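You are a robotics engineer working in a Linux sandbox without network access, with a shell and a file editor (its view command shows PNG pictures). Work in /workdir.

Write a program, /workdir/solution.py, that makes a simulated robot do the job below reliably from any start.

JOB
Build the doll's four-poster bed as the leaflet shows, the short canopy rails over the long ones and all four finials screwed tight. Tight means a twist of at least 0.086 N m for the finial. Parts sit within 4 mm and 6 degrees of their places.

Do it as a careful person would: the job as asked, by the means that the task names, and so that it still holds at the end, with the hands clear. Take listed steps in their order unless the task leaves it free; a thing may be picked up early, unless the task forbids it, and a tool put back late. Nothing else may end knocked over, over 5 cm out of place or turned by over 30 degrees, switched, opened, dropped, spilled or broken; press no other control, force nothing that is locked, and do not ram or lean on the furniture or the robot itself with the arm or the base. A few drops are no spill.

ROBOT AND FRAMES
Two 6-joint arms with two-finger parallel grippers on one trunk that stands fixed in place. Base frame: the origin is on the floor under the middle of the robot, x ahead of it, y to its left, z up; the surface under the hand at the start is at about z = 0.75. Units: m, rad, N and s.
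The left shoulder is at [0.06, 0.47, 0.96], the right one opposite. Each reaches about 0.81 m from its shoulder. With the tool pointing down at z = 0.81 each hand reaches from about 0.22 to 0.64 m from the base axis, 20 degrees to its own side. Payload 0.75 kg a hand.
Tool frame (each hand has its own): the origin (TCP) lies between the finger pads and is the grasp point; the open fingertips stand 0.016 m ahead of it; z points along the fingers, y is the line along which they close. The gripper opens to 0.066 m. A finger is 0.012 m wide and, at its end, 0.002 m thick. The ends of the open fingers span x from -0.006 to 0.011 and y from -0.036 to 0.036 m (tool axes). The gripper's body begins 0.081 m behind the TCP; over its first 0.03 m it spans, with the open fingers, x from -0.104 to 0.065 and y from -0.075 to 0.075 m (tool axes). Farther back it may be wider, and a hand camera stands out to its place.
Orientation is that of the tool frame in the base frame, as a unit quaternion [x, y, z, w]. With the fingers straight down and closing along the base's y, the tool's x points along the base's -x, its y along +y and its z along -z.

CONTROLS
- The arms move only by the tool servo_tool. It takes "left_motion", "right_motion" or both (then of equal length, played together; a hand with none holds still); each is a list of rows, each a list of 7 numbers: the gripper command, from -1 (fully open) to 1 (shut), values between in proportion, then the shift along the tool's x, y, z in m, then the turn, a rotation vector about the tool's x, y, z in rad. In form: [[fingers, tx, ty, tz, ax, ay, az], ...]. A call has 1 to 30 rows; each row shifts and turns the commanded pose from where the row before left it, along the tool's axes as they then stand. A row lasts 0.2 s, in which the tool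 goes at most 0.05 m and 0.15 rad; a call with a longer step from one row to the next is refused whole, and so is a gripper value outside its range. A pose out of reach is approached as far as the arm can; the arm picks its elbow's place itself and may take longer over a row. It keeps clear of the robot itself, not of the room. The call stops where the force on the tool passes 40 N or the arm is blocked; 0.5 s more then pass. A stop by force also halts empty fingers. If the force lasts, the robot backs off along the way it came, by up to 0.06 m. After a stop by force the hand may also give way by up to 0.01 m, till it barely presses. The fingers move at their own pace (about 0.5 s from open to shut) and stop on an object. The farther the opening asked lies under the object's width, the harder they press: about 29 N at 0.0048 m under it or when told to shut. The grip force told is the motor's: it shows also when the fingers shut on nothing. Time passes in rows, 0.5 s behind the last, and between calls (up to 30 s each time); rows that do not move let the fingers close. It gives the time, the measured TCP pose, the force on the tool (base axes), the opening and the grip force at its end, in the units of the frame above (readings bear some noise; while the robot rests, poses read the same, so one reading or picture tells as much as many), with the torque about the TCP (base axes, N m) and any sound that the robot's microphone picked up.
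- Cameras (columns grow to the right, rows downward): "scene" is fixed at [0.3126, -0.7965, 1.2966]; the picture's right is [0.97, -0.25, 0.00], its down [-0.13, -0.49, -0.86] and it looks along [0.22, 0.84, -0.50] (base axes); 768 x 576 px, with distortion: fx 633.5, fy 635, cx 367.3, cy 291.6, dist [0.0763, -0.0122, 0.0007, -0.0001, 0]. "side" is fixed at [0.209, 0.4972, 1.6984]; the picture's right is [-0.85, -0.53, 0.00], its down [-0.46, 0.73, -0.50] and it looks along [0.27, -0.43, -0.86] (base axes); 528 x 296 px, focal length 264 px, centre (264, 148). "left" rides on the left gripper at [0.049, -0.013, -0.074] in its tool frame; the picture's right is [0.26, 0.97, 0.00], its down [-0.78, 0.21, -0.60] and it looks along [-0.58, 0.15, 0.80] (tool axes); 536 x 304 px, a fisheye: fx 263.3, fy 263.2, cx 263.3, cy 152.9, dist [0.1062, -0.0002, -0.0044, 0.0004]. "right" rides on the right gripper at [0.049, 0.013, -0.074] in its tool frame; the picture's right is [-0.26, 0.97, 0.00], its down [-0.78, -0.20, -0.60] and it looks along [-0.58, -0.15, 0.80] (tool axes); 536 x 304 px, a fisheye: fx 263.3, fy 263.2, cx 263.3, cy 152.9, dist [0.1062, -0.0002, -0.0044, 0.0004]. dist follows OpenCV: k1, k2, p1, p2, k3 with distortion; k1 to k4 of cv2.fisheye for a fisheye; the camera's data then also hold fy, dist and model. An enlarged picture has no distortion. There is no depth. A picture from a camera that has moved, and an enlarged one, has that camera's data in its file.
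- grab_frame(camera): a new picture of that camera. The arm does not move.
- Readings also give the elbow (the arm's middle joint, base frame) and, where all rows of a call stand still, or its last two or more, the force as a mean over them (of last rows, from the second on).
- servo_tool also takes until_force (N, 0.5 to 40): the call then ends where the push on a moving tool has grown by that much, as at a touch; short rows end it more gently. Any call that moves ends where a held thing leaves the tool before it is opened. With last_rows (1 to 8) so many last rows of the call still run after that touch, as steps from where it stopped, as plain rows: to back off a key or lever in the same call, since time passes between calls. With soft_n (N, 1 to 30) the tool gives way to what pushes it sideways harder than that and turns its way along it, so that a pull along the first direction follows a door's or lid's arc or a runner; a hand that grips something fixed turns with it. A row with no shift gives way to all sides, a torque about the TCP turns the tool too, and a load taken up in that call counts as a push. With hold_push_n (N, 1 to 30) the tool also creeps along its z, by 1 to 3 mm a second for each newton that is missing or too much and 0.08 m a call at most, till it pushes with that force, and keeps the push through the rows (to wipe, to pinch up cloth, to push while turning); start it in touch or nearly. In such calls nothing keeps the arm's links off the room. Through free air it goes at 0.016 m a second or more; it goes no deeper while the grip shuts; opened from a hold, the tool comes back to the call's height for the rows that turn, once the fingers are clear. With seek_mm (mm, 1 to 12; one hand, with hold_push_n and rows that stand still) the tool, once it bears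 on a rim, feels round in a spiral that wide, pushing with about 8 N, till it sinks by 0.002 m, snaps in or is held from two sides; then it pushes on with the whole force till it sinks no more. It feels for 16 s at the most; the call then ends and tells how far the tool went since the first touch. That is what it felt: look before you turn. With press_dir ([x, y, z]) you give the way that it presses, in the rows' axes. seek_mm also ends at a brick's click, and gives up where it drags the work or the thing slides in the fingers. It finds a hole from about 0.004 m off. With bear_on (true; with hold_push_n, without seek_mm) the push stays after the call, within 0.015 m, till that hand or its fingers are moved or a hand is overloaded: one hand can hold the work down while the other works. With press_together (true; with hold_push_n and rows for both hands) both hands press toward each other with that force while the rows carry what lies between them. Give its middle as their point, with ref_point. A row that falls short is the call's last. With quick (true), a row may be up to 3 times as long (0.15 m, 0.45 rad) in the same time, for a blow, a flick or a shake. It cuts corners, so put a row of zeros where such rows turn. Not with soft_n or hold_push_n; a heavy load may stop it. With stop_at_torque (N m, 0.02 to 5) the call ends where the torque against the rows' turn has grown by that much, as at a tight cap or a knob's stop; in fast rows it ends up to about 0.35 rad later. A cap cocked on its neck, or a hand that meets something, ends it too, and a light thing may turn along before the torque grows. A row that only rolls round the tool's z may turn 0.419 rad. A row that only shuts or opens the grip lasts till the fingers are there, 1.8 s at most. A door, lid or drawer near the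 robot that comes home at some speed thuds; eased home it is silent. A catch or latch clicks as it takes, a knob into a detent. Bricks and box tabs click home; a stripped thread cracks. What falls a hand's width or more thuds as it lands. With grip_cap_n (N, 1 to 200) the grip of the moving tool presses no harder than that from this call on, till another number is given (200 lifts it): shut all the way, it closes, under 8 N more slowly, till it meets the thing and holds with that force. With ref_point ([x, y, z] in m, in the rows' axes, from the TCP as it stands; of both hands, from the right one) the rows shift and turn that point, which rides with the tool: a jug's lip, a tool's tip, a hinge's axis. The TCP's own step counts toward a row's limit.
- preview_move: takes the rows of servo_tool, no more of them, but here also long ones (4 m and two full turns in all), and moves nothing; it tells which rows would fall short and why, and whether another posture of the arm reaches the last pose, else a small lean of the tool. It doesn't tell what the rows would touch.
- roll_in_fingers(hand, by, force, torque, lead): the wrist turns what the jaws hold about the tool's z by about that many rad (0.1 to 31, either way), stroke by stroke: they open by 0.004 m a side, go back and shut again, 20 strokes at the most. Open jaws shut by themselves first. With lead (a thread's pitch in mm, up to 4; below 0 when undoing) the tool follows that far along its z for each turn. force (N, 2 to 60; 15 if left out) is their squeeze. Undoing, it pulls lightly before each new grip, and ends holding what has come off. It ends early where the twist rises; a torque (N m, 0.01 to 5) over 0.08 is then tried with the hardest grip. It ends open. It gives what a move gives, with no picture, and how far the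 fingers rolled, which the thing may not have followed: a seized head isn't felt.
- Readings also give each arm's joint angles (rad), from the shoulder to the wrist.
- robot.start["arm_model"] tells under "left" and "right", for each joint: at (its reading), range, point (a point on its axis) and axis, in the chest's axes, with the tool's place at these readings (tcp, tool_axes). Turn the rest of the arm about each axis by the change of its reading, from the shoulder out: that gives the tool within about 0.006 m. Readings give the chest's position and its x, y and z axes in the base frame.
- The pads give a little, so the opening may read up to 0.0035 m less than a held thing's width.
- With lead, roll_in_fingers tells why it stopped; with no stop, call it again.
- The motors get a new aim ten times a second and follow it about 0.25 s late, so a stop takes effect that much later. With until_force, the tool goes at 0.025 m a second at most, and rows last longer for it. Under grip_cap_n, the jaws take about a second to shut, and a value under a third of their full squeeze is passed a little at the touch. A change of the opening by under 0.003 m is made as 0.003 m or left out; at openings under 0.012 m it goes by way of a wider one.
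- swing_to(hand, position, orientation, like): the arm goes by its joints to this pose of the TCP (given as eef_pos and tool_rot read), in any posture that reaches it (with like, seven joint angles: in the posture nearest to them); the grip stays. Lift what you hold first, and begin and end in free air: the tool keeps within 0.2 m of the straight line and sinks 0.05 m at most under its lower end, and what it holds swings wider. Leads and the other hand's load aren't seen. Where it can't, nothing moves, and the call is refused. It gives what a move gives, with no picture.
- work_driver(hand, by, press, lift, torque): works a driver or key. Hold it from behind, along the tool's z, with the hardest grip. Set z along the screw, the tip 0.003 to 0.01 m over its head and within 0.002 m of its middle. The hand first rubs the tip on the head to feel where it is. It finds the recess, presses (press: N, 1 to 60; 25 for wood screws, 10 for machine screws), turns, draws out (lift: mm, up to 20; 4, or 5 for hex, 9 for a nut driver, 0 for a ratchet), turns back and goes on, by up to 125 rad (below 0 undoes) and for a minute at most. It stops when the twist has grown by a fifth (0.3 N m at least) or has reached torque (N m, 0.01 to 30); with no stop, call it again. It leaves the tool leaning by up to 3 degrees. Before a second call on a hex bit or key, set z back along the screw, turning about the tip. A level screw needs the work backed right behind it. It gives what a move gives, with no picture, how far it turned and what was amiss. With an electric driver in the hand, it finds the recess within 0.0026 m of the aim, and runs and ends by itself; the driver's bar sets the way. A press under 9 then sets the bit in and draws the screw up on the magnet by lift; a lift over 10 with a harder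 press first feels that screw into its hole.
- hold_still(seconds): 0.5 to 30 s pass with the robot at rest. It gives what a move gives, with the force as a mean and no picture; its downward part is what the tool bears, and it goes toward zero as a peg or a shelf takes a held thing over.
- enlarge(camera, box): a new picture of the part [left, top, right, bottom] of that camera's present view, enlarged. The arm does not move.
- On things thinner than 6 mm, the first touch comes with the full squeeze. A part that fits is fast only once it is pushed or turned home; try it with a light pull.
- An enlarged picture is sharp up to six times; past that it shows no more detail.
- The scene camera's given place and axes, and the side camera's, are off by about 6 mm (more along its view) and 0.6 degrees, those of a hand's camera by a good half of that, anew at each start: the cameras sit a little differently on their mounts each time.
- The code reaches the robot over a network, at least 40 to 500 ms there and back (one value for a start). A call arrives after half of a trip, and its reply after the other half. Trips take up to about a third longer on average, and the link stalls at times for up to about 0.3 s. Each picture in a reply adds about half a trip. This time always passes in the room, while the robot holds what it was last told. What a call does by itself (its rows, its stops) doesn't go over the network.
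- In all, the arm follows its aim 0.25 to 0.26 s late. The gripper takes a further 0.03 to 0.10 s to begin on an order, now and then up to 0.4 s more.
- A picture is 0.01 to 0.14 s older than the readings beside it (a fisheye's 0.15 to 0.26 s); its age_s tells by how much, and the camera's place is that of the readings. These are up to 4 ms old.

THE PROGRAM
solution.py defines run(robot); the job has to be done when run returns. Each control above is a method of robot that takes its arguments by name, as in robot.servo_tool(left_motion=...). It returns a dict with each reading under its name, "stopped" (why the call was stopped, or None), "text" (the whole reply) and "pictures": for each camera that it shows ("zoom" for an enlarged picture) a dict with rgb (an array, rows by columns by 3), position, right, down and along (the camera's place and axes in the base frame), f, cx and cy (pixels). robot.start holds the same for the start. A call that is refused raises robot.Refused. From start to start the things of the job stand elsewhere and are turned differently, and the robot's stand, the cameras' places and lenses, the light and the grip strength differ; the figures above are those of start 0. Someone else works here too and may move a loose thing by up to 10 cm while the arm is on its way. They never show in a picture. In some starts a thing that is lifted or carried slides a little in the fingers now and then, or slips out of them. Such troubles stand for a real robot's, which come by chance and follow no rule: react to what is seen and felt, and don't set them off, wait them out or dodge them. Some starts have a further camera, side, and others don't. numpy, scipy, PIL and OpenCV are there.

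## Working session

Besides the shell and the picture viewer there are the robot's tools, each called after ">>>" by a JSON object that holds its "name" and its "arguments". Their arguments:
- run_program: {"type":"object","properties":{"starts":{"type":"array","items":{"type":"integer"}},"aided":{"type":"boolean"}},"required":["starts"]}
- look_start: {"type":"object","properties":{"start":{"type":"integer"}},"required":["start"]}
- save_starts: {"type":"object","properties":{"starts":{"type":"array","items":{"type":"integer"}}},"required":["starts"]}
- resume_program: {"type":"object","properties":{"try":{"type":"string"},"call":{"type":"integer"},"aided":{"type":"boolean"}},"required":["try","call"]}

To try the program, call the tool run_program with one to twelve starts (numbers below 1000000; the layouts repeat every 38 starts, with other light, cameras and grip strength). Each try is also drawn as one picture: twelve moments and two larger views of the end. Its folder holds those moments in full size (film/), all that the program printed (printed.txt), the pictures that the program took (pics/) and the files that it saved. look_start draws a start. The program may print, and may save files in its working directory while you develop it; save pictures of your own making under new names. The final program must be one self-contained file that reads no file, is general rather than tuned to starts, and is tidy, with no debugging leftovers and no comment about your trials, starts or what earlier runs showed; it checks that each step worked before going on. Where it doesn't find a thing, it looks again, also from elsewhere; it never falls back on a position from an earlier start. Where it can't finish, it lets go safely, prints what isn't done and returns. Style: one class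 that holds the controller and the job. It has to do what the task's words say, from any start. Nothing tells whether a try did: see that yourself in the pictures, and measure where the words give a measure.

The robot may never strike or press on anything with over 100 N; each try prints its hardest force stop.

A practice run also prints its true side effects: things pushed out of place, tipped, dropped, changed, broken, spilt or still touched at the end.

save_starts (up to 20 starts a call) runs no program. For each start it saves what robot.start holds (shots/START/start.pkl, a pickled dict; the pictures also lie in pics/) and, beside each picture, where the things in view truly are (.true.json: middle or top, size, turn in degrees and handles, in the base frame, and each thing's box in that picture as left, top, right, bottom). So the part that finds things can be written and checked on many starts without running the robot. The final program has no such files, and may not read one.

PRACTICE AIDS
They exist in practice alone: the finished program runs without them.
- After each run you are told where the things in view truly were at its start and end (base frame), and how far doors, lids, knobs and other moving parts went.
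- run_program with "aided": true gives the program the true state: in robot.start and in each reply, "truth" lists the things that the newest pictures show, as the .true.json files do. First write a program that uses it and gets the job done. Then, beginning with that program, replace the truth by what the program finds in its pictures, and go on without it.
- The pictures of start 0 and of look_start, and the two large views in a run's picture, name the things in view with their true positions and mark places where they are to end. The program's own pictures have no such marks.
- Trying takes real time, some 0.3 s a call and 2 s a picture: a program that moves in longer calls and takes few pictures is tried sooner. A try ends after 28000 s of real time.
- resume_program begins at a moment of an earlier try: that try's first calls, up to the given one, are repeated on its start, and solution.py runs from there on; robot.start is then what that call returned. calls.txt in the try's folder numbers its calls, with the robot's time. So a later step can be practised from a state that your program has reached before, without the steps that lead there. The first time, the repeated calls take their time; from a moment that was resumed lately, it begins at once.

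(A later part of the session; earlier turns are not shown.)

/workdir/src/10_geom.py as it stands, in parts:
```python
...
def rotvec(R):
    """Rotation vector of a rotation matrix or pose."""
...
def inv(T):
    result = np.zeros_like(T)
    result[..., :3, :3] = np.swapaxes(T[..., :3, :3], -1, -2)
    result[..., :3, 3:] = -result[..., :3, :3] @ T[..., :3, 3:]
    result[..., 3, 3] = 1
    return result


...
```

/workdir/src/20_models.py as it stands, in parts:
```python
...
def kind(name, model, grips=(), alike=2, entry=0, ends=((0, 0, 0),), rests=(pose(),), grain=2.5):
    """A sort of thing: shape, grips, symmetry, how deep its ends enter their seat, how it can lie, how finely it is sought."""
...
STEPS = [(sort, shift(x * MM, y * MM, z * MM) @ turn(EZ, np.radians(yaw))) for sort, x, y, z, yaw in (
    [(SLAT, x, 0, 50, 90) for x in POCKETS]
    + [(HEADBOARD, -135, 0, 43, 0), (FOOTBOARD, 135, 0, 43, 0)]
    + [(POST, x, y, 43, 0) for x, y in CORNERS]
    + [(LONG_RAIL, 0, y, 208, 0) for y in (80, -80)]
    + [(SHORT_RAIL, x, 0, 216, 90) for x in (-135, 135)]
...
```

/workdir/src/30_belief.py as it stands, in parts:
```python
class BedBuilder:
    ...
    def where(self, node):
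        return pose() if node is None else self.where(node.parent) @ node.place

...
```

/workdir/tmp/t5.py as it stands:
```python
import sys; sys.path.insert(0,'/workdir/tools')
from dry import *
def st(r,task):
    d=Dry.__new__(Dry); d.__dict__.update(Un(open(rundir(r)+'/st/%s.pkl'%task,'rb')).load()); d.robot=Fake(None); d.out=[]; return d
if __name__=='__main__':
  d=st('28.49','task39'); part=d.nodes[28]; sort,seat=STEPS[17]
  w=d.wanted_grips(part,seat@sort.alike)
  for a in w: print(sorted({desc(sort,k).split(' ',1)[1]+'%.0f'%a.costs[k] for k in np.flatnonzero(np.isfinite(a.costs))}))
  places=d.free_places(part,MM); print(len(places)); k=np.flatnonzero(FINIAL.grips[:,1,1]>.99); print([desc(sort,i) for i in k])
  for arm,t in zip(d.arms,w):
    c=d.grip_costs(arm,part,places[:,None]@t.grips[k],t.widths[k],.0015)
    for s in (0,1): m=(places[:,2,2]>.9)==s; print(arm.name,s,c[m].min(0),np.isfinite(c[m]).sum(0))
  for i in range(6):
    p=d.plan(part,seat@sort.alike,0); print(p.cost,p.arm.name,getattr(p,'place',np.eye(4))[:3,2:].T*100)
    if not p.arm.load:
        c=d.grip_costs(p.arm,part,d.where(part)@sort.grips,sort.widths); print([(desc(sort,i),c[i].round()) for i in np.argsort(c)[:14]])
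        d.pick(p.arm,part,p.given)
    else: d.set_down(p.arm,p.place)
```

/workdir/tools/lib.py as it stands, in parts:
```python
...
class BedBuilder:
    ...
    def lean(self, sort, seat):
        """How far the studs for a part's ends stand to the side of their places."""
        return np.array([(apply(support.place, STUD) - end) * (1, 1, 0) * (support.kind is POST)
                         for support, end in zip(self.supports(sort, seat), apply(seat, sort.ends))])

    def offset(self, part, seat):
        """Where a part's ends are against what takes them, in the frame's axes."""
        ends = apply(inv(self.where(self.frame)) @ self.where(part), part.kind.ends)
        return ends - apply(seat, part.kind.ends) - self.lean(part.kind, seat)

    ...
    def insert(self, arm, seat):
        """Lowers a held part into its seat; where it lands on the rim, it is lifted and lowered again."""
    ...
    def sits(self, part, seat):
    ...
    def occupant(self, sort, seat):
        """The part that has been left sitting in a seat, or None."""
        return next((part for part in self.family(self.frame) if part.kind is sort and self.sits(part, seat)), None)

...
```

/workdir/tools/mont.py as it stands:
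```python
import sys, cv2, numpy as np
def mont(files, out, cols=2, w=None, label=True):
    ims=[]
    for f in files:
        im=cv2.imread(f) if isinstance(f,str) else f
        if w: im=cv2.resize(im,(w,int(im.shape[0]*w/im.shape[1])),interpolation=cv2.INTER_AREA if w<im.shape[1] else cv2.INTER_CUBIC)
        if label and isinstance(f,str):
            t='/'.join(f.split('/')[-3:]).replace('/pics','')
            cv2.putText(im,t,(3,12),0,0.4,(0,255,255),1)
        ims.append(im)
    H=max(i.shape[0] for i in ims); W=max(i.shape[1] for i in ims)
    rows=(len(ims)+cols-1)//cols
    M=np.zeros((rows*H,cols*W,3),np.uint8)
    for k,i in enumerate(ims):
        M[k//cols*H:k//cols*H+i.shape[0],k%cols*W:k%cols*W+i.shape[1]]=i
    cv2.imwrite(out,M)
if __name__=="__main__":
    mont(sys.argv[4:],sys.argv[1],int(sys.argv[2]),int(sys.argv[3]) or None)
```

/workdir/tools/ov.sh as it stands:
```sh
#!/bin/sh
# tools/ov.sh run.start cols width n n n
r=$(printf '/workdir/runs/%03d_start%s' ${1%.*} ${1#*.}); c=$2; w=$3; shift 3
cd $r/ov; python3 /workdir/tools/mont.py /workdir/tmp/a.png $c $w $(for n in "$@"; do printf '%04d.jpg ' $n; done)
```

```bash
cd /workdir && F='trk |see |REJ|refit'; echo == 57; awk '/STEP ti26/{p=1} /STEP fi8/{exit} p' runs/029_start57/log.txt | grep -Ev "see |REJ|refit" | sed 's/  */ /g; s/\[ /[/g' | cut -c1-170 | head -70; echo == 55;  awk '/STEP ti26/{p=1} /STEP re/{if(p)exit} p' runs/029_start55/log.txt | grep -Ev "$F" | sed 's/  */ /g; s/\[ /[/g' | cut -c1-200 | head; echo == 52; awk '/STEP 14/{p=1} /STEP re/{if(p)exit} p' runs/029_start52/log.txt | grep -Ev "see |REJ|refit" | sed 's/  */ /g; s/\[ /[/g' | cut -c1-170 | tail -50
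```

```text
== 57
#753 === STEP ti26 task20 tighten a finial cpu 110 16:57:38
#757 trk long rail 13 q0.99 l757:121/0.99 h1 [-0. 0. 0. -0.1 0. -0. ]
#757 trk short rail 19 q0.95 l757:175/0.95 h1 [-0. 0.1 0. 0.7 -0. 0.7]
#757 trk post 25 q1.00 l757:43/1.00 h1 [-0. -0. -0. 0.2 -0. 0. ]
#757 trk finial 26 q0.85 l757:66/0.85 h1 [-0. 0. 0. -2.4 -3.6 0.1]
#765 stroke l 9 t45 NNone 0.15/33.0 0.10/33.0 0.06/33.0 0.05/33.0 [-135.2 80.1 229.8] bed [512.1 -9.4]
#771 trk long rail 13 q0.99 l771:115/0.99 h1 [-0. -0. -0. -0.2 0. -0. ]
#771 trk short rail 19 q0.88 l771:161/0.88 h1 [-0. -0. 0. -0.3 -0.2 0.1]
#771 trk post 25 q1.00 l771:50/1.00 h1 [0. -0. -0. 0.4 0. 0. ]
#771 trk finial 26 q0.97 l771:62/0.97 h1 [0.4 -0.2 -0. -0.6 0.6 0. ]
#771 stroke l 16 t45 N6 0.12/20.4 [-134.8 79.9 229.5] bed [512. -9.6]
#777 trk long rail 13 q0.97 l777:118/0.97 h1 [-0. -0. -0. -0.3 0. 0. ]
#777 trk short rail 19 q0.79 l777:162/0.79 h1 [-0. 0. 0. -0.3 -0.1 0.1]
#777 trk post 25 q1.00 l777:50/1.00 h1 [-0. -0. -0. -0.1 -0.1 -0. ]
#777 trk finial 26 q0.97 l777:61/0.97 h1 [-0.1 -0.1 0.1 -0.6 0.4 0. ]
#777 stroke l 16 t45 N6 0.12/19.0 [-134.9 79.7 229.2] bed [512. -9.6]
#783 trk long rail 13 q0.99 l783:119/0.99 h1 [-0. -0. 0. -0.2 0. -0. ]
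#783 trk short rail 19 q0.86 l783:162/0.86 h1 [-0. -0. -0. 0.3 0.2 0. ]
#783 trk post 25 q1.00 l783:52/1.00 h1 [-0. 0. -0. -0. -0.1 0.1]
#783 trk finial 26 q0.94 l783:62/0.94 h1 [0.1 -0.2 0. -0.6 0.6 0. ]
#783 stroke l 16 t45 N6 0.12/20.4 [-134.9 79.5 228.9] bed [512.2 -10.2]
#787 trk long rail 13 q0.99 l787:120/0.99 h1 [-0. -0. 0. -0.2 0. 0. ]
#787 trk short rail 19 q0.89 l787:157/0.89 h1 [-0. 0. -0. 0.3 0.1 0.1]
#787 trk post 25 q1.00 l787:51/1.00 h1 [-0. 0. -0. 0.1 -0.1 0.1]
#787 trk finial 26 q0.98 l787:59/0.98 h1 [-0. -0.1 0.1 -0.6 0.5 0. ]
#787 stroke l 16 t45 N6 0.10/20.1 [-134.9 79.5 228.7] bed [512.4 -10.4]
#790 trk long rail 13 q0.98 l790:118/0.98 h1 [-0. -0. -0. -0.2 0. 0. ]
#790 trk short rail 19 q0.86 l790:159/0.86 h1 [-0. 0. -0. 0.2 0.1 0. ]
#790 trk post 25 q1.00 l790:49/1.00 h1 [-0. 0. -0. 0.1 -0.1 0.1]
#790 trk finial 26 q0.98 l790:61/0.98 h1 [0.1 -0. 0. -0.6 0.5 0. ]
#790 stroke l 16 t45 N6 0.11/20.4 [-134.9 79.4 228.4] bed [512.5 -10.6]
#796 trk long rail 13 q0.99 l796:119/0.99 h1 [-0. -0. 0. -0.2 0. -0. ]
#796 trk short rail 19 q0.85 l796:157/0.85 h1 [-0. 0. -0. 0.3 0.1 0. ]
#796 trk post 25 q1.00 l796:49/1.00 h1 [-0. -0. -0. 0.1 -0. 0.1]
#796 trk finial 26 q0.93 l796:63/0.93 h1 [0.2 -0.1 -0. -0.7 0.8 0. ]
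#796 stroke l 16 t45 N6 0.12/20.1 [-134.6 79.3 228.1] bed [512.7 -10.6]
#800 trk long rail 13 q0.98 l800:120/0.98 h1 [-0. -0. -0. -0.2 0. -0. ]
#800 trk short rail 19 q0.86 l800:161/0.86 h1 [0. -0. -0. 0.3 0. -0.1]
#800 trk post 25 q0.98 l800:51/0.98 h1 [-0. 0. -0. 0.2 0. 0.1]
#800 trk finial 26 q0.96 l800:61/0.96 h1 [0. -0.1 0. -0.7 0.5 0. ]
#800 stroke l 16 t45 N6 0.13/20.4 [-134.6 79.2 227.8] bed [512.7 -10.9]
#806 trk long rail 13 q0.99 l806:120/0.99 h1 [-0. -0. -0. -0.2 0. -0. ]
#806 trk short rail 19 q0.88 l806:153/0.88 h1 [-0. 0. -0. 0.1 0. 0. ]
#806 trk post 25 q1.00 l806:54/1.00 h1 [-0. -0. -0. 0.1 -0. 0.1]
#806 trk finial 26 q0.93 l806:62/0.93 h1 [-0.1 0. 0. -0.6 0.2 0. ]
#806 stroke l 16 t45 N6 0.14/20.4 [-134.7 79.2 227.5] bed [512.6 -10.7]
#811 trk long rail 13 q0.99 l811:121/0.99 h1 [-0. -0. 0. -0.1 0. -0. ]
#811 trk short rail 19 q0.90 l811:156/0.90 h1 [-0. -0. 0. 0. -0. -0.]
#811 trk post 25 q0.99 l811:52/0.99 h1 [-0. 0. -0. 0.1 0. 0.1]
#811 trk finial 26 q0.91 l811:60/0.91 h1 [0. -0.1 0. -0.7 0.3 0. ]
#811 stroke l 16 t45 N6 0.14/20.1 [-134.7 79.2 227.2] bed [512.7 -10.8]
#814 trk long rail 13 q0.99 l814:121/0.99 h1 [0. -0. -0. -0.2 0. -0. ]
#814 trk short rail 19 q0.91 l814:151/0.91 h1 [0. -0. 0. 0.1 -0. -0. ]
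#814 trk post 25 q0.99 l814:52/0.99 h1 [-0. 0. -0. 0.1 0. 0.1]
#814 trk finial 26 q0.97 l814:59/0.97 h1 [0.1 -0. -0. -0.5 0.3 0. ]
#814 stroke l 16 t45 N6 0.15/20.4 [-134.6 79.1 226.9] bed [512.6 -10.8]
#817 trk long rail 13 q0.99 l817:121/0.99 h1 [0. -0. -0. -0.2 0. -0. ]
#817 trk short rail 19 q0.88 l817:150/0.88 h1 [-0. 0. -0. 0.2 0. -0. ]
#817 trk post 25 q1.00 l817:51/1.00 h1 [-0. 0. -0. 0.1 0. 0.1]
#817 trk finial 26 q0.98 l817:61/0.98 h1 [-0. 0.1 0. -0.6 0.1 0. ]
#817 stroke l 16 t45 N6 0.10/19.7 [-134.6 79.2 226.6] bed [512.5 -11. ]
#823 trk long rail 13 q0.99 l823:123/0.99 h1 [0. -0. 0. -0.1 0. -0. ]
#823 trk short rail 19 q0.91 l823:147/0.91 h1 [0. -0. -0. 0.2 0. -0.1]
#823 trk post 25 q0.99 l823:52/0.99 h1 [-0. 0. -0. 0.1 0. 0.1]
#823 trk finial 26 q0.93 l823:62/0.93 h1 [0.2 -0.1 -0. -0.8 0.5 0. ]
#823 stroke l 16 t45 N6 0.13/20.4 [-134.4 79.1 226.3] bed [512.5 -11.3]
#829 trk long rail 13 q1.00 l829:123/1.00 h1 [0. -0. -0. -0.1 0. -0. ]
#829 trk short rail 19 q0.91 l829:150/0.91 h1 [-0. -0. -0. 0.1 0. -0. ]
#829 trk post 25 q0.99 l829:53/0.99 h1 [-0. 0. -0. 0.1 0. 0.1]
#829 trk finial 26 q0.93 l829:62/0.93 h1 [-0. -0.1 0. -0.8 0.8 0. ]
== 55
#829 === STEP ti26 task23 tighten a finial cpu 132 17:00:57
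#840 stroke r 9 t55 NNone 0.16/33.3 0.03/33.3 0.14/33.3 0.18/33.3 [134.2 80.1 230. ] bed [584.1 4.5]
#840 MISHAP Refused('row 5 steps farther than a row can; nothing moved') tighten/stroke/stroke/drive/drive/command/call/call/_answer
== 52
#660 trk finial 29 q0.86 l660:31/0.86 h1 [-0.1 0.1 -0.1 0.8 -7.2 1.6]
#664 trk long rail 13 q0.97 r663:62/0.94 l664:87/0.99 h1 [-0.2 0.1 0. 0.2 -0.9 -0.8]
#664 trk short rail 18 q0.98 r663:191/0.99 l664:175/0.97 h1 [-0. -0. 0. 0.7 0.1 -0. ]
#664 trk post 23 q0.76 r663:24/0.63 l664:43/0.83 h5 [0.1 -0.1 0.1 1. 0.7 0. ] 0.72 0.71 0.76 0.79 0.71
#664 trk finial 29 q0.93 l664:33/0.93 h1 [-0.1 0. -0. 0.3 -1.6 0.3]
#667 trk long rail 13 q0.97 r666:54/0.94 l667:89/0.99 h1 [-0.1 0. 0. -0. -0.1 0.1]
#667 trk short rail 18 q0.98 r666:207/0.99 l667:173/0.97 h1 [-0. -0. 0. -0.4 -0.1 -0. ]
#667 trk post 23 q0.86 r666:25/0.82 l667:47/0.88 h1 [-0. 0.1 0. -0.7 -0.4 0. ]
#667 trk finial 29 q0.94 l667:33/0.94 h1 [-0.1 0. -0. 0.5 -0.3 0.1]
#671 trk long rail 13 q0.92 r670:88/0.85 l671:128/0.97 h1 [-0. 0. 0. -0.4 -0.1 0. ]
#671 trk short rail 18 q0.92 r670:91/0.90 l671:174/0.93 h1 [0. 0. -0. -0.4 -0. 0. ]
#671 trk post 23 q0.90 l671:61/0.90 h1 [0. 0. 0. 0.1 0. 0.1]
#671 trk finial 29 q0.92 l671:30/0.92 h1 [-0. 0. 0.1 -0.4 1.6 0.5]
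#671 lower -2 [-0.3 -1. 8.2] -> [-0. 0.9 -0.2] sd [5.3 6.8 1.5] aside [0.]
#674 trk long rail 13 q0.93 r673:81/0.86 l674:127/0.97 h1 [-0. 0. 0. -0.5 -0.1 -0.1]
#674 trk short rail 18 q0.92 r673:88/0.91 l674:173/0.93 h1 [0. 0. -0. -0.2 -0.1 -0. ]
#674 trk post 23 q0.90 l674:62/0.90 h1 [0. 0. -0. -0.2 0. 0. ]
#674 trk finial 29 q0.93 l674:32/0.93 h1 [-0.1 0. 0. 0.2 2.6 0.4]
#674 lower -3 [-0. 0.9 -0.2] -> [0. 0.8 -0.2] sd [5.2 6.7 1.4] aside [0.]
#679 trk long rail 13 q0.99 l678:132/0.99 r679:82/0.98 h2 [-0.2 -0.7 0.4 1.5 2. 0.5] 0.70 0.99
#679 trk short rail 18 q0.91 l678:190/0.94 r679:196/0.87 h1 [-0. -0. 0. 0.7 0. 0.1]
#679 trk post 23 q0.97 l678:56/0.97 r679:17/0.98 h1 [-0. 0. -0. -0.4 0. 0. ]
#679 trk finial 29 q0.87 l678:54/1.00 r679:64/0.76 h1 [-1.2 0.6 0.2 9.7 16.7 -0.8]
#679 DONE [-1.3 -0. 0. 7. 10.5 -1.4]
#679 === STEP 10 task19 fit a long rail cpu 103 16:54:19
#679 pick left 13 (-75,-1,13 t31 w18)
#682 trk long rail 13 q0.92 l682:235/0.92 h1 [0.1 0.1 -0. -0.8 -0.2 -1.1]
#685 clasp left opening 17.3 of 18.8
#687 LOST long rail 13 q0.21 l687:115/0.21 h3 [0. 0. 0. 0. 0. 0.] 0.21 0.21 0.21
#692 trk frame 8 q0.52 r690:411/0.70 l691:270/0.26 h9 [0.5 -0.3 0. 0. -0. 1.7] 0.52 0.52 0.53 0.53 0.52 0.53 0.53 0.52 0.53
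#692 LOST short rail 18 q0.09 r689:149/0.08 l691:54/0.12 h9 [0. 0. 0. 0. 0. 0.] 0.09 0.09 0.09 0.09 0.09 0.09 0.09 0.09 0.09
#692 LOST short rail 19 q0.07 r690:205/0.07 h9 [0. -0. 0. 0. 0. 0.] 0.07 0.07 0.07 0.07 0.07 0.07 0.07 0.07 0.07
#692 trk post 22 q0.85 r690:99/0.92 l691:29/0.64 h1 [-0. -0.2 0. 2.2 -0. 1.9]
#692 LOST finial 29 q0.25 l691:32/0.25 h9 [0. 0. 0. 0. 0. 0.] 0.25 0.25 0.25 0.25 0.25 0.25 0.25 0.25 0.25
#692 trk long rail 13 q0.64 r689:91/0.91 r690:158/0.79 l691:166/0.27 l692:46/0.95 h9 [-2.4 -0.8 1.2 -6.2 -1. -3.6] 0.59 0.49 0.59 0.64 0.58 0.58 0.59 0.64 0.56
#697 trk frame 8 q0.57 r694:405/0.79 l696:265/0.23 h9 [0. -0.1 -0. 0. 0. -0.2] 0.57 0.59 0.59 0.59 0.59 0.59 0.59 0.59 0.59
#697 LOST short rail 18 q0.12 r694:193/0.11 l696:54/0.15 h9 [0. 0. 0. 0. 0. 0.] 0.12 0.12 0.12 0.12 0.12 0.46 0.45 0.46 0.43
#697 LOST short rail 19 q0.28 r694:130/0.19 r695:179/0.35 h9 [0. -0. 0. 0. 0. 0.] 0.28 0.28 0.28 0.28 0.28 0.55 0.31 0.53 0.31
#697 trk post 22 q0.72 r694:61/0.70 r695:69/0.82 l696:27/0.50 h9 [-0.3 -0.2 -0. 2.6 -2.7 -1.5] 0.70 0.71 0.71 0.71 0.72 0.69 0.72 0.72 0.69
#697 LOST post 23 q0.13 r694:74/0.13 h9 [0. -0. 0. 0. 0. 0.] 0.13 0.13 0.13 0.13 0.13 0.13 0.13 0.13 0.13
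#697 LOST finial 29 q0.15 r694:21/0.05 l696:32/0.22 h9 [0. 0. 0. 0. 0. 0.] 0.15 0.15 0.15 0.15 0.15 0.15 0.15 0.15 0.15
#697 trk long rail 13 q0.67 r694:213/0.77 r695:199/0.89 l696:165/0.20 l697:43/0.93 h9 [-8.4 2.2 -3.6 75. 12.5 11.6] 0.61 0.56 0.61 0.58 0.56 0.56 0.67 0.64 0.63
#702 trk frame 8 q0.89 r700:200/0.89 h1 [0.1 -0. -0. 0. -0. 0.4]
#702 LOST short rail 18 q0.16 r700:218/0.16 h7 [0. 0. 0. 0. 0. 0.] 0.16 0.16 0.16 0.16 0.16 0.16 0.16
#702 LOST short rail 19 q0.13 r700:47/0.20 r701:190/0.12 h7 [-0. 0. 0. 0. 0. 0.] 0.13 0.13 0.13 0.13 0.13 0.13 0.13
#702 trk post 22 q0.89 r700:43/0.89 r701:90/0.89 h1 [-0.1 0. -0. -0.1 -0.7 -0.3]
#702 LOST post 23 q0.03 r700:97/0.03 h7 [0. 0. 0. 0. 0. 0.] 0.03 0.03 0.03 0.03 0.03 0.03 0.03
#702 LOST finial 29 q0.13 r700:28/0.13 h7 [0. 0. 0. 0. 0. 0.] 0.13 0.13 0.13 0.13 0.13 0.13 0.13
#702 trk long rail 13 q0.81 r700:291/0.71 r701:215/0.92 l702:44/0.95 h1 [-1.7 -1.2 1.7 -0.2 -16.3 -16.3]
#702 MISHAP RuntimeError('the long rail or the bed is not where it should be') install/install/insert/line_up/verify
```

```bash
cd /workdir && echo == 57; awk '/STEP ti26/{p=1} /STEP re/{if(p)exit} p' runs/029_start57/log.txt | grep -Ev "see |REJ|refit|trk (long|short|post)" | sed 's/  */ /g; s/\[ /[/g' | cut -c1-170 | awk '$1>"#835"' | head -40; cat > tmp/t6.py <<'EOF'
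import sys; sys.path.insert(0,'/workdir/tmp')
from t5 import *
for r,task,n,k in (('29.52','task18',13,10),('29.52','task19',13,10),('29.57','task21',26,14)):
    try: d=st(r,task)
    except Exception as e: print(e); continue
    p=d.nodes[n]; sort,seat=STEPS[k]
    place = inv(d.where(d.frame)) @ d.where(p)
    seat = max(seat @ p.kind.alike, key=lambda each: each[:3, 0] @ place[:3, 0])
    print(r,task,d.offset(p,seat).ravel()*1e3,rotvec(inv(seat)@place)*1e3,d.lean(sort,seat).ravel()*1e3,d.sits(p,seat),[bool(d.occupant(*s)) for s in STEPS].count(True))
EOF
python3 tmp/t6.py; ls runs/029_start52/st | grep task | head -3
```

```text
== 57
#841 trk finial 26 q0.92 l841:61/0.92 h1 [-0. -0. 0. -0.7 0.4 0. ]
#841 stroke l 16 t45 N6 0.10/20.1 [-134.5 79.1 225.4] bed [512.3 -11.2]
#847 trk finial 26 q0.96 l847:61/0.96 h1 [0. -0.1 -0. -0.7 0.4 0. ]
#847 stroke l 16 t45 N6 0.10/20.1 [-134.5 79. 225. ] bed [512.4 -11.1]
#853 trk finial 26 q0.97 l853:60/0.97 h1 [-0. 0.1 0. -0.5 -0.2 0. ]
#853 stroke l 16 t45 N6 0.14/20.4 [-134.6 79.1 224.8] bed [512.3 -11. ]
#857 trk finial 26 q0.97 l857:60/0.97 h1 [-0. 0. 0. -0.7 0.3 0. ]
#857 stroke l 16 t45 N6 0.10/20.1 [-134.6 79.1 224.5] bed [512.2 -11.1]
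#860 trk finial 26 q0.94 l860:62/0.94 h1 [0. -0. -0. -0.6 0.3 0. ]
#860 stroke l 16 t45 N6 0.11/20.4 [-134.5 79.1 224.1] bed [512.1 -11.1]
#864 trk finial 26 q0.99 l864:60/0.99 h1 [-0.3 0.2 0.1 -0.6 -0.1 0. ]
#864 stroke l 16 t45 N6 0.07/20.4 [-134.8 79.3 224.1] bed [512. -10.8]
#869 LOST post 25 q0.00 l869:56/0.00 h3 [0. 0. 0. 0. 0. 0.] 0.00 0.00 0.00
#869 trk finial 26 q0.84 l869:43/0.84 h3 [4.9 6.5 -0.3 -0.3 -2. -0. ] 0.15 0.82 0.84
#869 stroke l 12 t45 N6 0.14/18.0 [-129.8 85.8 223.7] bed [512.2 -10.8]
#877 LOST post 25 q0.00 l877:64/0.00 h3 [0. 0. 0. 0. 0. 0.] 0.00 0.00 0.00
#877 trk finial 26 q0.92 l877:64/0.92 h1 [1.2 -0.1 -0.1 -1. 0.9 0. ]
#877 stroke l 9 t45 N25 0.18/19.4 0.20/20.1 0.31/20.1 [-128.6 85.7 223.9] bed [512.6 -9.6]
#884 LOST post 25 q0.04 l884:71/0.04 h3 [0. 0. 0. 0. 0. 0.] 0.04 0.04 0.04
#884 trk finial 26 q0.99 l884:57/0.99 h1 [0. -0.2 0. -0.6 0.1 0. ]
#884 stroke l 9 t45 N25 0.23/19.7 0.31/19.4 [-128.6 85.5 224. ] bed [513. -9.4]
#885 === STEP 14 task21 fit a finial cpu 118 17:10:29
#885 pick left 26 (-1,-6,18 t35 w21)
#887 trk finial 26 q0.94 l887:68/0.94 h1 [-0.3 -0.4 0.1 -2.1 -0.5 0. ]
#891 clasp left opening 19.7 of 21.0
#893 trk finial 26 q0.91 l893:39/0.91 h1 [0.1 -0. 0. -9.7 6.8 -0.9]
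#895 LOST long rail 13 q0.03 l895:168/0.03 h3 [0. 0. 0. 0. 0. 0.] 0.03 0.03 0.03
#895 LOST short rail 19 q0.03 l895:99/0.03 h3 [0. 0. 0. 0. 0. 0.] 0.03 0.03 0.56
#895 LOST post 25 q0.00 l895:25/0.00 h3 [0. 0. 0. 0. 0. 0.] 0.00 0.00 0.00
#895 trk finial 26 q0.87 l895:39/0.87 h2 [-0.1 -0.3 -1.6 9.3 5. -0.5] 0.31 0.87
#898 LOST long rail 13 q0.33 r897:95/0.19 l898:170/0.13 h5 [-0. 0. 0. 0. 0. 0.] 0.33 0.36 0.36 0.33 0.32
#898 LOST short rail 19 q0.16 r897:222/0.22 l898:98/0.04 h5 [0. 0. 0. 0. 0. 0.] 0.16 0.16 0.16 0.41 0.16
#898 LOST post 25 q0.00 r897:51/0.00 l898:22/0.00 h5 [0. 0. 0. 0. 0. 0.] 0.00 0.00 0.00 0.00 0.00
#898 trk finial 26 q0.88 r897:15/0.68 l898:39/0.95 h1 [-0. 0.5 -0.2 -6.6 6.6 1.2]
#901 LOST long rail 13 q0.29 r900:92/0.28 l901:167/0.12 h5 [0. -0. 0. 0. 0. 0.] 0.29 0.29 0.29 0.32 0.27
#901 LOST short rail 19 q0.08 r900:229/0.09 l901:101/0.03 h5 [0. 0. 0. 0. 0. 0.] 0.08 0.08 0.08 0.21 0.08
#901 LOST post 25 q0.00 r900:47/0.00 l901:24/0.00 h5 [0. 0. 0. 0. 0. 0.] 0.00 0.00 0.00 0.00 0.00
#901 trk finial 26 q0.90 r900:19/0.86 l901:39/0.92 h1 [-0.1 -0.2 0.1 10.6 1.9 -0.2]
#901 MISHAP RuntimeError('the finial or the bed is not where it should be') install/install/insert/line_up/verify
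29.52 task18 [-6.5 -1.2 -0.1 -6.4 -0.6  0.2] [-2.  -1.2  2.4] [ 0.3 -0.1  0.   0.2 -0.   0. ] True 14
29.52 task19 [-6.8 -1.5  0.5 -6.7 -1.2  0.4] [-1.1  0.4  1.6] [ 0.3 -0.2  0.   0.2 -0.1  0. ] False 14
29.57 task21 [ 6.6  5.6 -6. ] [-0.6  0.1 -0. ] [-0.2 -0.   0. ] False 17
task00.pkl
task01.pkl
task02.pkl
```

```bash
cd /workdir && grep -E "^#(864|869|877|884) " runs/029_start57/log.txt | sed 's/  */ /g; s/\[ /[/g' | cut -c1-170; tools/ov.sh 29.57 2 700 864 869 877 884
```

```text
#864 trk long rail 13 q0.99 l864:123/0.99 h1 [0. -0. 0. -0.1 0. -0. ]
#864 trk short rail 19 q0.94 l864:148/0.94 h2 [0.2 0.9 0. 0.6 0.2 -6.1] 0.68 0.94
#864 trk post 25 q0.99 l864:58/0.99 h1 [0. -0. -0. -0.1 -0. -0. ]
#864 trk finial 26 q0.99 l864:60/0.99 h1 [-0.3 0.2 0.1 -0.6 -0.1 0. ]
#864 stroke l 16 t45 N6 0.07/20.4 [-134.8 79.3 224.1] bed [512. -10.8]
#869 trk long rail 13 q0.87 l869:126/0.87 h2 [0. 3.5 0.1 -0.4 1.1 -12.8] 0.22 0.87
#869 trk short rail 19 q0.79 l869:158/0.79 h3 [1.2 -2.5 -0. -2.1 0.4 -34.8] 0.16 0.61 0.79
#869 LOST post 25 q0.00 l869:56/0.00 h3 [0. 0. 0. 0. 0. 0.] 0.00 0.00 0.00
#869 trk finial 26 q0.84 l869:43/0.84 h3 [4.9 6.5 -0.3 -0.3 -2. -0. ] 0.15 0.82 0.84
#869 stroke l 12 t45 N6 0.14/18.0 [-129.8 85.8 223.7] bed [512.2 -10.8]
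#877 trk long rail 13 q0.98 l877:119/0.98 h1 [0. -0.2 -0. -0.6 0.1 -2.5]
#877 trk short rail 19 q0.81 l877:149/0.81 h1 [-0.1 0.1 0. 3.6 0.9 1.1]
#877 LOST post 25 q0.00 l877:64/0.00 h3 [0. 0. 0. 0. 0. 0.] 0.00 0.00 0.00
#877 trk finial 26 q0.92 l877:64/0.92 h1 [1.2 -0.1 -0.1 -1. 0.9 0. ]
#877 stroke l 9 t45 N25 0.18/19.4 0.20/20.1 0.31/20.1 [-128.6 85.7 223.9] bed [512.6 -9.6]
#884 trk long rail 13 q0.98 l884:127/0.98 h1 [0. -0.1 -0. -0.5 0.1 -0.7]
#884 trk short rail 19 q0.81 l884:145/0.81 h1 [-0.3 -0.2 0.1 -0.4 -1.7 0.3]
#884 LOST post 25 q0.04 l884:71/0.04 h3 [0. 0. 0. 0. 0. 0.] 0.04 0.04 0.04
#884 trk finial 26 q0.99 l884:57/0.99 h1 [0. -0.2 0. -0.6 0.1 0. ]
#884 stroke l 9 t45 N25 0.23/19.7 0.31/19.4 [-128.6 85.5 224. ] bed [513. -9.4]
```

View /workdir/tmp/a.png

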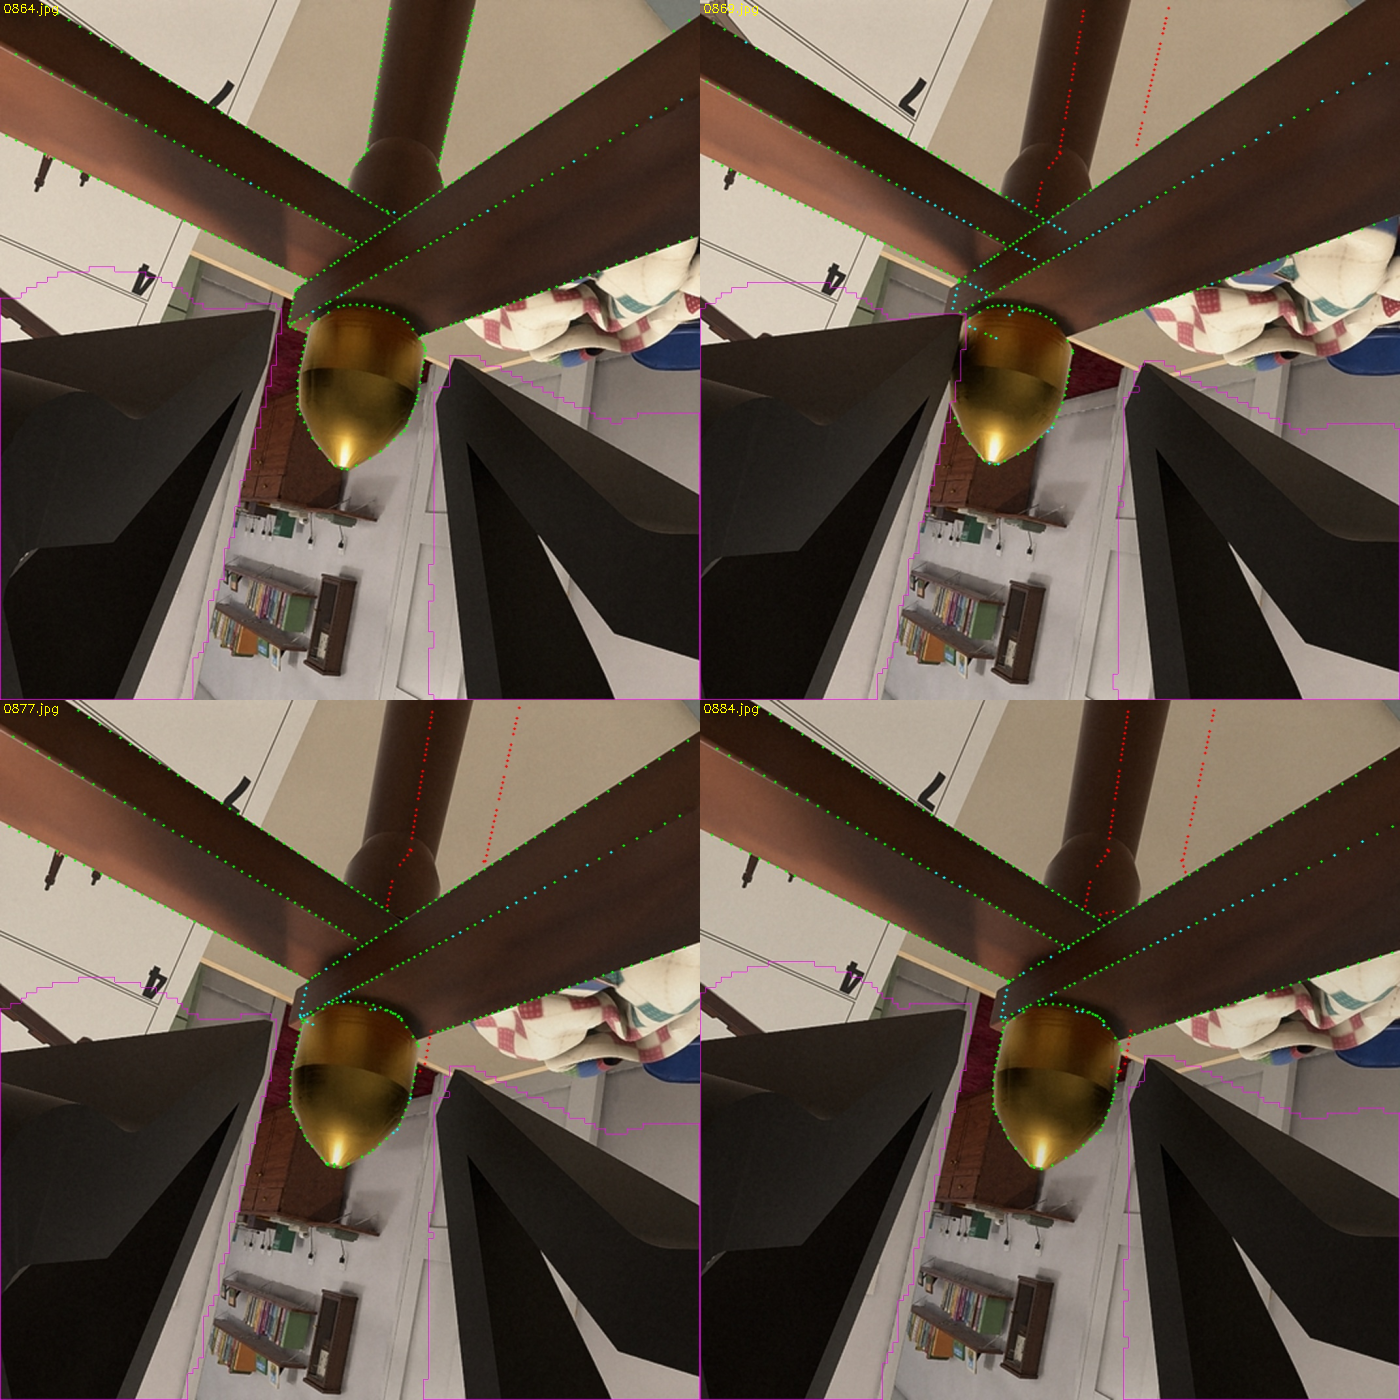

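```bash
cd /workdir && awk '/STEP 10 task14/{p=1} /STEP 14/{if(p)exit} p' runs/029_start52/log.txt | grep -E "rail 13|STEP|lower|DONE" | sed 's/  */ /g; s/\[ /[/g' | cut -c1-170; grep -n "sway" tmp/src_v[1-4]/*.py | cut -c1-160; grep -h -B0 "DONE" runs/029_start5[3-7]/log.txt | awk 'NR%18>=11 && NR%18<=14' | sed 's/  */ /g; s/\[ /[/g' | head -20
```

```text
#498 === STEP 10 task14 fit a long rail cpu 72 16:48:09
#501 trk long rail 13 q0.93 l501:194/0.93 h1 [0.6 0.3 0. 0.1 0.1 3.7]
#506 trk long rail 13 q0.91 l506:111/0.91 h1 [0.2 -0.2 2. 2.5 -20.8 -3.7]
#509 trk long rail 13 q0.97 r508:87/1.00 l509:81/0.95 h1 [0.1 -0.2 -1.3 12.3 13.8 -2.6]
#514 trk long rail 13 q0.94 r512:247/0.93 r513:233/0.94 l514:79/0.97 h1 [-0. -0.1 -0.1 -3. -0.6 -0.9]
#518 trk long rail 13 q0.96 r516:131/0.98 r517:292/0.95 l518:78/0.96 h1 [0. 0. -0.1 0.9 1.5 -0.1]
#523 trk long rail 13 q0.94 r521:122/0.97 r522:302/0.96 l523:80/0.85 h1 [-0. 0. -0.5 0. 4.8 0.3]
#523 lower 19 [-1.3 0.6 29.8 0.8 0.8 29.5] -> [-0.5 0.3 19.7 1.5 0.7 18.7] sd [4.6 4.5 2.1] aside [0.]
#526 trk long rail 13 q0.90 r525:116/0.97 l526:73/0.79 h1 [0.1 0.1 0.2 0.6 -0.8 0.5]
#526 lower -3 [-0.5 0.3 19.7 1.5 0.7 18.7] -> [0.7 -0.9 0.2 1.4 -0.9 0.5] sd [4. 2.5 5.1] aside [0.]
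#531 trk long rail 13 q0.97 l530:142/0.94 r531:189/0.99 h1 [-0.4 0.3 0.2 8. -2.8 -5.4]
#531 DONE [0.7 -1.5 0.6 13.8 -3.8 -2.9]
#531 === STEP 11 task15 fit a long rail cpu 76 16:49:15
#551 lower 19 [-0.7 0.9 30.1 -0.8 1.7 30.2] -> [-0.1 0.6 18.6 -0.2 2.1 23.7] sd [4.1 2.8 5.2] aside [0.]
#556 lower 19 [0.3 1. 30.4 0.3 0. 29.8] -> [-0.5 -0.2 18.6 -0.4 -0.1 19.5] sd [4. 3. 5.3] aside [0. -0.2 -0. 0. -0.6 -0. ]
#559 lower -3 [-0.5 -0.2 18.6 -0.4 -0.1 19.5] -> [0.4 0.3 -0.4 0.2 0.3 -0. ] sd [3.9 3. 5.9] aside [0.]
#565 DONE [0.1 0.2 -0. 1.5 -0.1 -0.4]
#565 === STEP 12 task16 fit a short rail cpu 80 16:50:23
#576 trk long rail 13 q0.97 r575:189/0.97 h1 [-0. -0.1 -0.1 -1.2 0.4 -0.7]
#580 trk long rail 13 q0.95 r579:173/0.95 h1 [-0. 0. 0. -0.4 -0.1 0.2]
#585 trk long rail 13 q0.98 r584:162/0.98 h1 [-0. -0. 0. 0.1 -0.1 -0.4]
#585 lower 11 [-0.1 -0.2 20.6 0.1 0.4 21. ] -> [0.2 -0.7 11.3 0.4 -0.1 11.6] sd [2. 2.9 2.8] aside [0.]
#589 trk long rail 13 q0.97 r588:142/0.97 l589:14/1.00 h1 [-0. -0.1 -0. -0.9 0.2 -0.6]
#589 lower -3 [0.2 -0.7 11.3 0.4 -0.1 11.6] -> [-1. -0.1 -0.5 -0.6 0.6 0.2] sd [2. 2.8 3.9] aside [0.]
#596 trk long rail 13 q1.00 l593:17/0.98 l594:36/1.00 r596:142/1.00 h1 [-0. -0. -0. -0.3 -0.1 -0.4]
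#596 DONE [-0.1 0.2 0.1 6.1 1.4 -3.8]
#596 === STEP 13 task17 fit a short rail cpu 85 16:51:17
#638 trk long rail 13 q0.86 l635:190/0.84 r638:23/0.97 h1 [0. 0.6 -0.5 0.2 3.6 4.8]
#638 lower 11 [0.3 0.3 21.5 0.1 0.5 21.8] -> [-0.4 0.4 9. -0.3 0.4 7.5] sd [1.4 4.5 2.4] aside [0.]
#643 trk long rail 13 q0.88 l640:139/0.88 r643:16/0.94 h6 [-6.6 1.4 -0. -8.4 0.2 5.2] 0.11 0.80 0.80 0.81 0.80 0.88
#643 lower -3 [-0.4 0.4 9. -0.3 0.4 7.5] -> [-0. 0.4 0.2 -0.2 0.6 0.2] sd [1.6 5.5 2.6] aside [0.]
#650 trk long rail 13 q0.89 l647:146/0.89 h2 [-0.3 -1.4 0. -4.6 -1.8 -3. ] 0.09 0.89
#650 DONE [-1. -0.2 0.3 19.2 -0. 4.2]
tmp/src_v1/75_handling.py:10:            sways = thing.place[2, 3] > STUD[2]
tmp/src_v1/75_handling.py:11:            return self.looseness(thing, (6, 6, 0.7, 15, 7, 30) if sways else (0.5, 0.5, 0.5, 40, 40, 20), self.where(thing))
tmp/src_v2/75_handling.py:10:            sways = thing.place[2, 3] > STUD[2]
tmp/src_v2/75_handling.py:11:            return self.looseness(thing, (6, 6, 0.7, 15, 7, 30) if sways else (0.5, 0.5, 0.5, 40, 40, 20), self.where(thing))
tmp/src_v2/80_job.py:6:        sway = 0.0065 if seat[2, 3] > STUD[2] else 0.003
tmp/src_v2/80_job.py:11:                if square and np.abs(offset[:, :2]).max() < sway and -0.008 < offset[:, 2].max() < 0.003:
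tmp/src_v3/75_handling.py:10:            sways = thing.place[2, 3] > STUD[2]
tmp/src_v3/75_handling.py:11:            return self.looseness(thing, (6, 6, 0.7, 15, 7, 30) if sways else (0.5, 0.5, 0.5, 40, 40, 20), self.where(thing))
tmp/src_v3/80_job.py:6:        sway = 0.0065 if seat[2, 3] > STUD[2] else 0.003
tmp/src_v3/80_job.py:11:                if square and np.abs(offset[:, :2]).max() < sway and -0.008 < offset[:, 2].max() < 0.003:
#372 DONE [-0.1 0.1 0.2 3. -0.5 0.7]
--
#398 DONE [-0.3 0.2 -0.2 4.1 6.7 -4.2]
--
#670 DONE [0.2 -0.6 -0.1 -0.9 -4.5 6. ]
--
#697 DONE [0.2 0.5 -0. -0.6 -4.7 0.6]
--
#374 DONE [-0.4 0.3 0.1 0.1 -0.7 -2.8]
--
#400 DONE [-0.3 -0.4 -0.1 -4.8 1.5 12.9]
--
#688 DONE [-0.4 -0.1 -0.2 9.6 10.8 -7.6]
--
#713 DONE [-0.9 1. 0.4 5.2 2.6 -0.9]
--
#332 DONE [-0.1 0.1 -0. -0.8 -3.9 1.8]
--
#377 DONE [-1.1 -1.8 0.6 -17.1 8.2 5.5]
--
```

```bash
cd /workdir && tools/ov.sh 29.52 3 560 635 640 647 663 664 678; grep -E "^#(638|643|650) " runs/029_start52/log.txt | sed 's/  */ /g; s/\[ /[/g' | cut -c1-150
```

```text
#638 trk frame 8 q0.82 r638:96/0.82 h1 [-0.1 -0.1 -0. -0. 0. 0.2]
#638 trk long rail 12 q0.95 l636:178/0.97 r638:181/0.93 h1 [0. -0. 0.1 -2.3 -0.3 -0.1]
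#638 trk long rail 13 q0.86 l635:190/0.84 r638:23/0.97 h1 [0. 0.6 -0.5 0.2 3.6 4.8]
#638 trk post 22 q0.93 l635:83/0.97 r638:24/0.78 h1 [0.1 0. 0. -0.2 0.4 -1.6]
#638 trk post 25 q0.84 l636:100/0.98 r638:129/0.73 h1 [0.1 0.1 -0. -0.9 0.5 -0.5]
#638 trk short rail 19 q0.64 l635:234/0.45 l636:175/0.66 r637:33/1.00 r638:117/0.88 h9 [0.1 -0.5 0.7 -6.4 10.3 3.2] 0.61 0.61 0.63 0.63 0.64 0.63 0.61
#638 lower 11 [0.3 0.3 21.5 0.1 0.5 21.8] -> [-0.4 0.4 9. -0.3 0.4 7.5] sd [1.4 4.5 2.4] aside [0.]
#643 trk frame 8 q0.76 r643:82/0.76 h9 [-0. 0.1 0. -0. -0. 0.6] 0.76 0.76 0.62 0.63 0.63 0.62 0.64 0.71 0.63
#643 trk long rail 12 q0.97 l641:158/0.98 r643:151/0.95 h2 [-0.1 1.5 -0. -1.4 0. 2.5] 0.13 0.97
#643 trk long rail 13 q0.88 l640:139/0.88 r643:16/0.94 h6 [-6.6 1.4 -0. -8.4 0.2 5.2] 0.11 0.80 0.80 0.81 0.80 0.88
#643 trk post 22 q0.94 l640:78/0.94 h2 [-0.8 1.2 -0. -12.7 -8.8 -0.3] 0.12 0.94
#643 trk post 25 q0.83 l641:114/0.96 r643:143/0.72 h2 [-0. 1.1 -0.1 -11.6 -1.8 -0.2] 0.77 0.83
#643 trk short rail 19 q0.93 l640:225/0.97 l641:170/0.93 r642:35/0.98 r643:111/0.83 h2 [-0.2 0. -1. 12.2 -19. 4. ] 0.91 0.93
#643 lower -3 [-0.4 0.4 9. -0.3 0.4 7.5] -> [-0. 0.4 0.2 -0.2 0.6 0.2] sd [1.6 5.5 2.6] aside [0.]
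#650 trk frame 8 q0.80 r650:98/0.80 h1 [-0. -0. -0. 0. 0. -0.5]
#650 trk long rail 12 q0.98 l648:161/0.99 r650:179/0.96 h2 [0.1 -1. 0.1 -1.8 -0.5 -0.6] 0.57 0.98
#650 trk long rail 13 q0.89 l647:146/0.89 h2 [-0.3 -1.4 0. -4.6 -1.8 -3. ] 0.09 0.89
#650 trk post 22 q0.93 l647:81/0.94 r649:42/0.94 r650:40/0.91 h2 [0.4 -1.1 -0. 12. 3.3 0. ] 0.46 0.93
#650 trk post 25 q0.85 l648:138/0.92 r650:138/0.78 h2 [0. -0.8 0.1 9.7 0. -0.3] 0.40 0.85
#650 trk short rail 19 q0.89 l647:220/0.97 l648:236/0.96 r649:134/0.85 r650:194/0.73 h1 [1.6 0.1 0. 8.1 0.2 -0.7]
#650 DONE [-1. -0.2 0.3 19.2 -0. 4.2]
#650 === STEP 14 task18 fit a finial cpu 99 16:53:10
#650 pick left 29 (-9,0,14 t65 w21)
```

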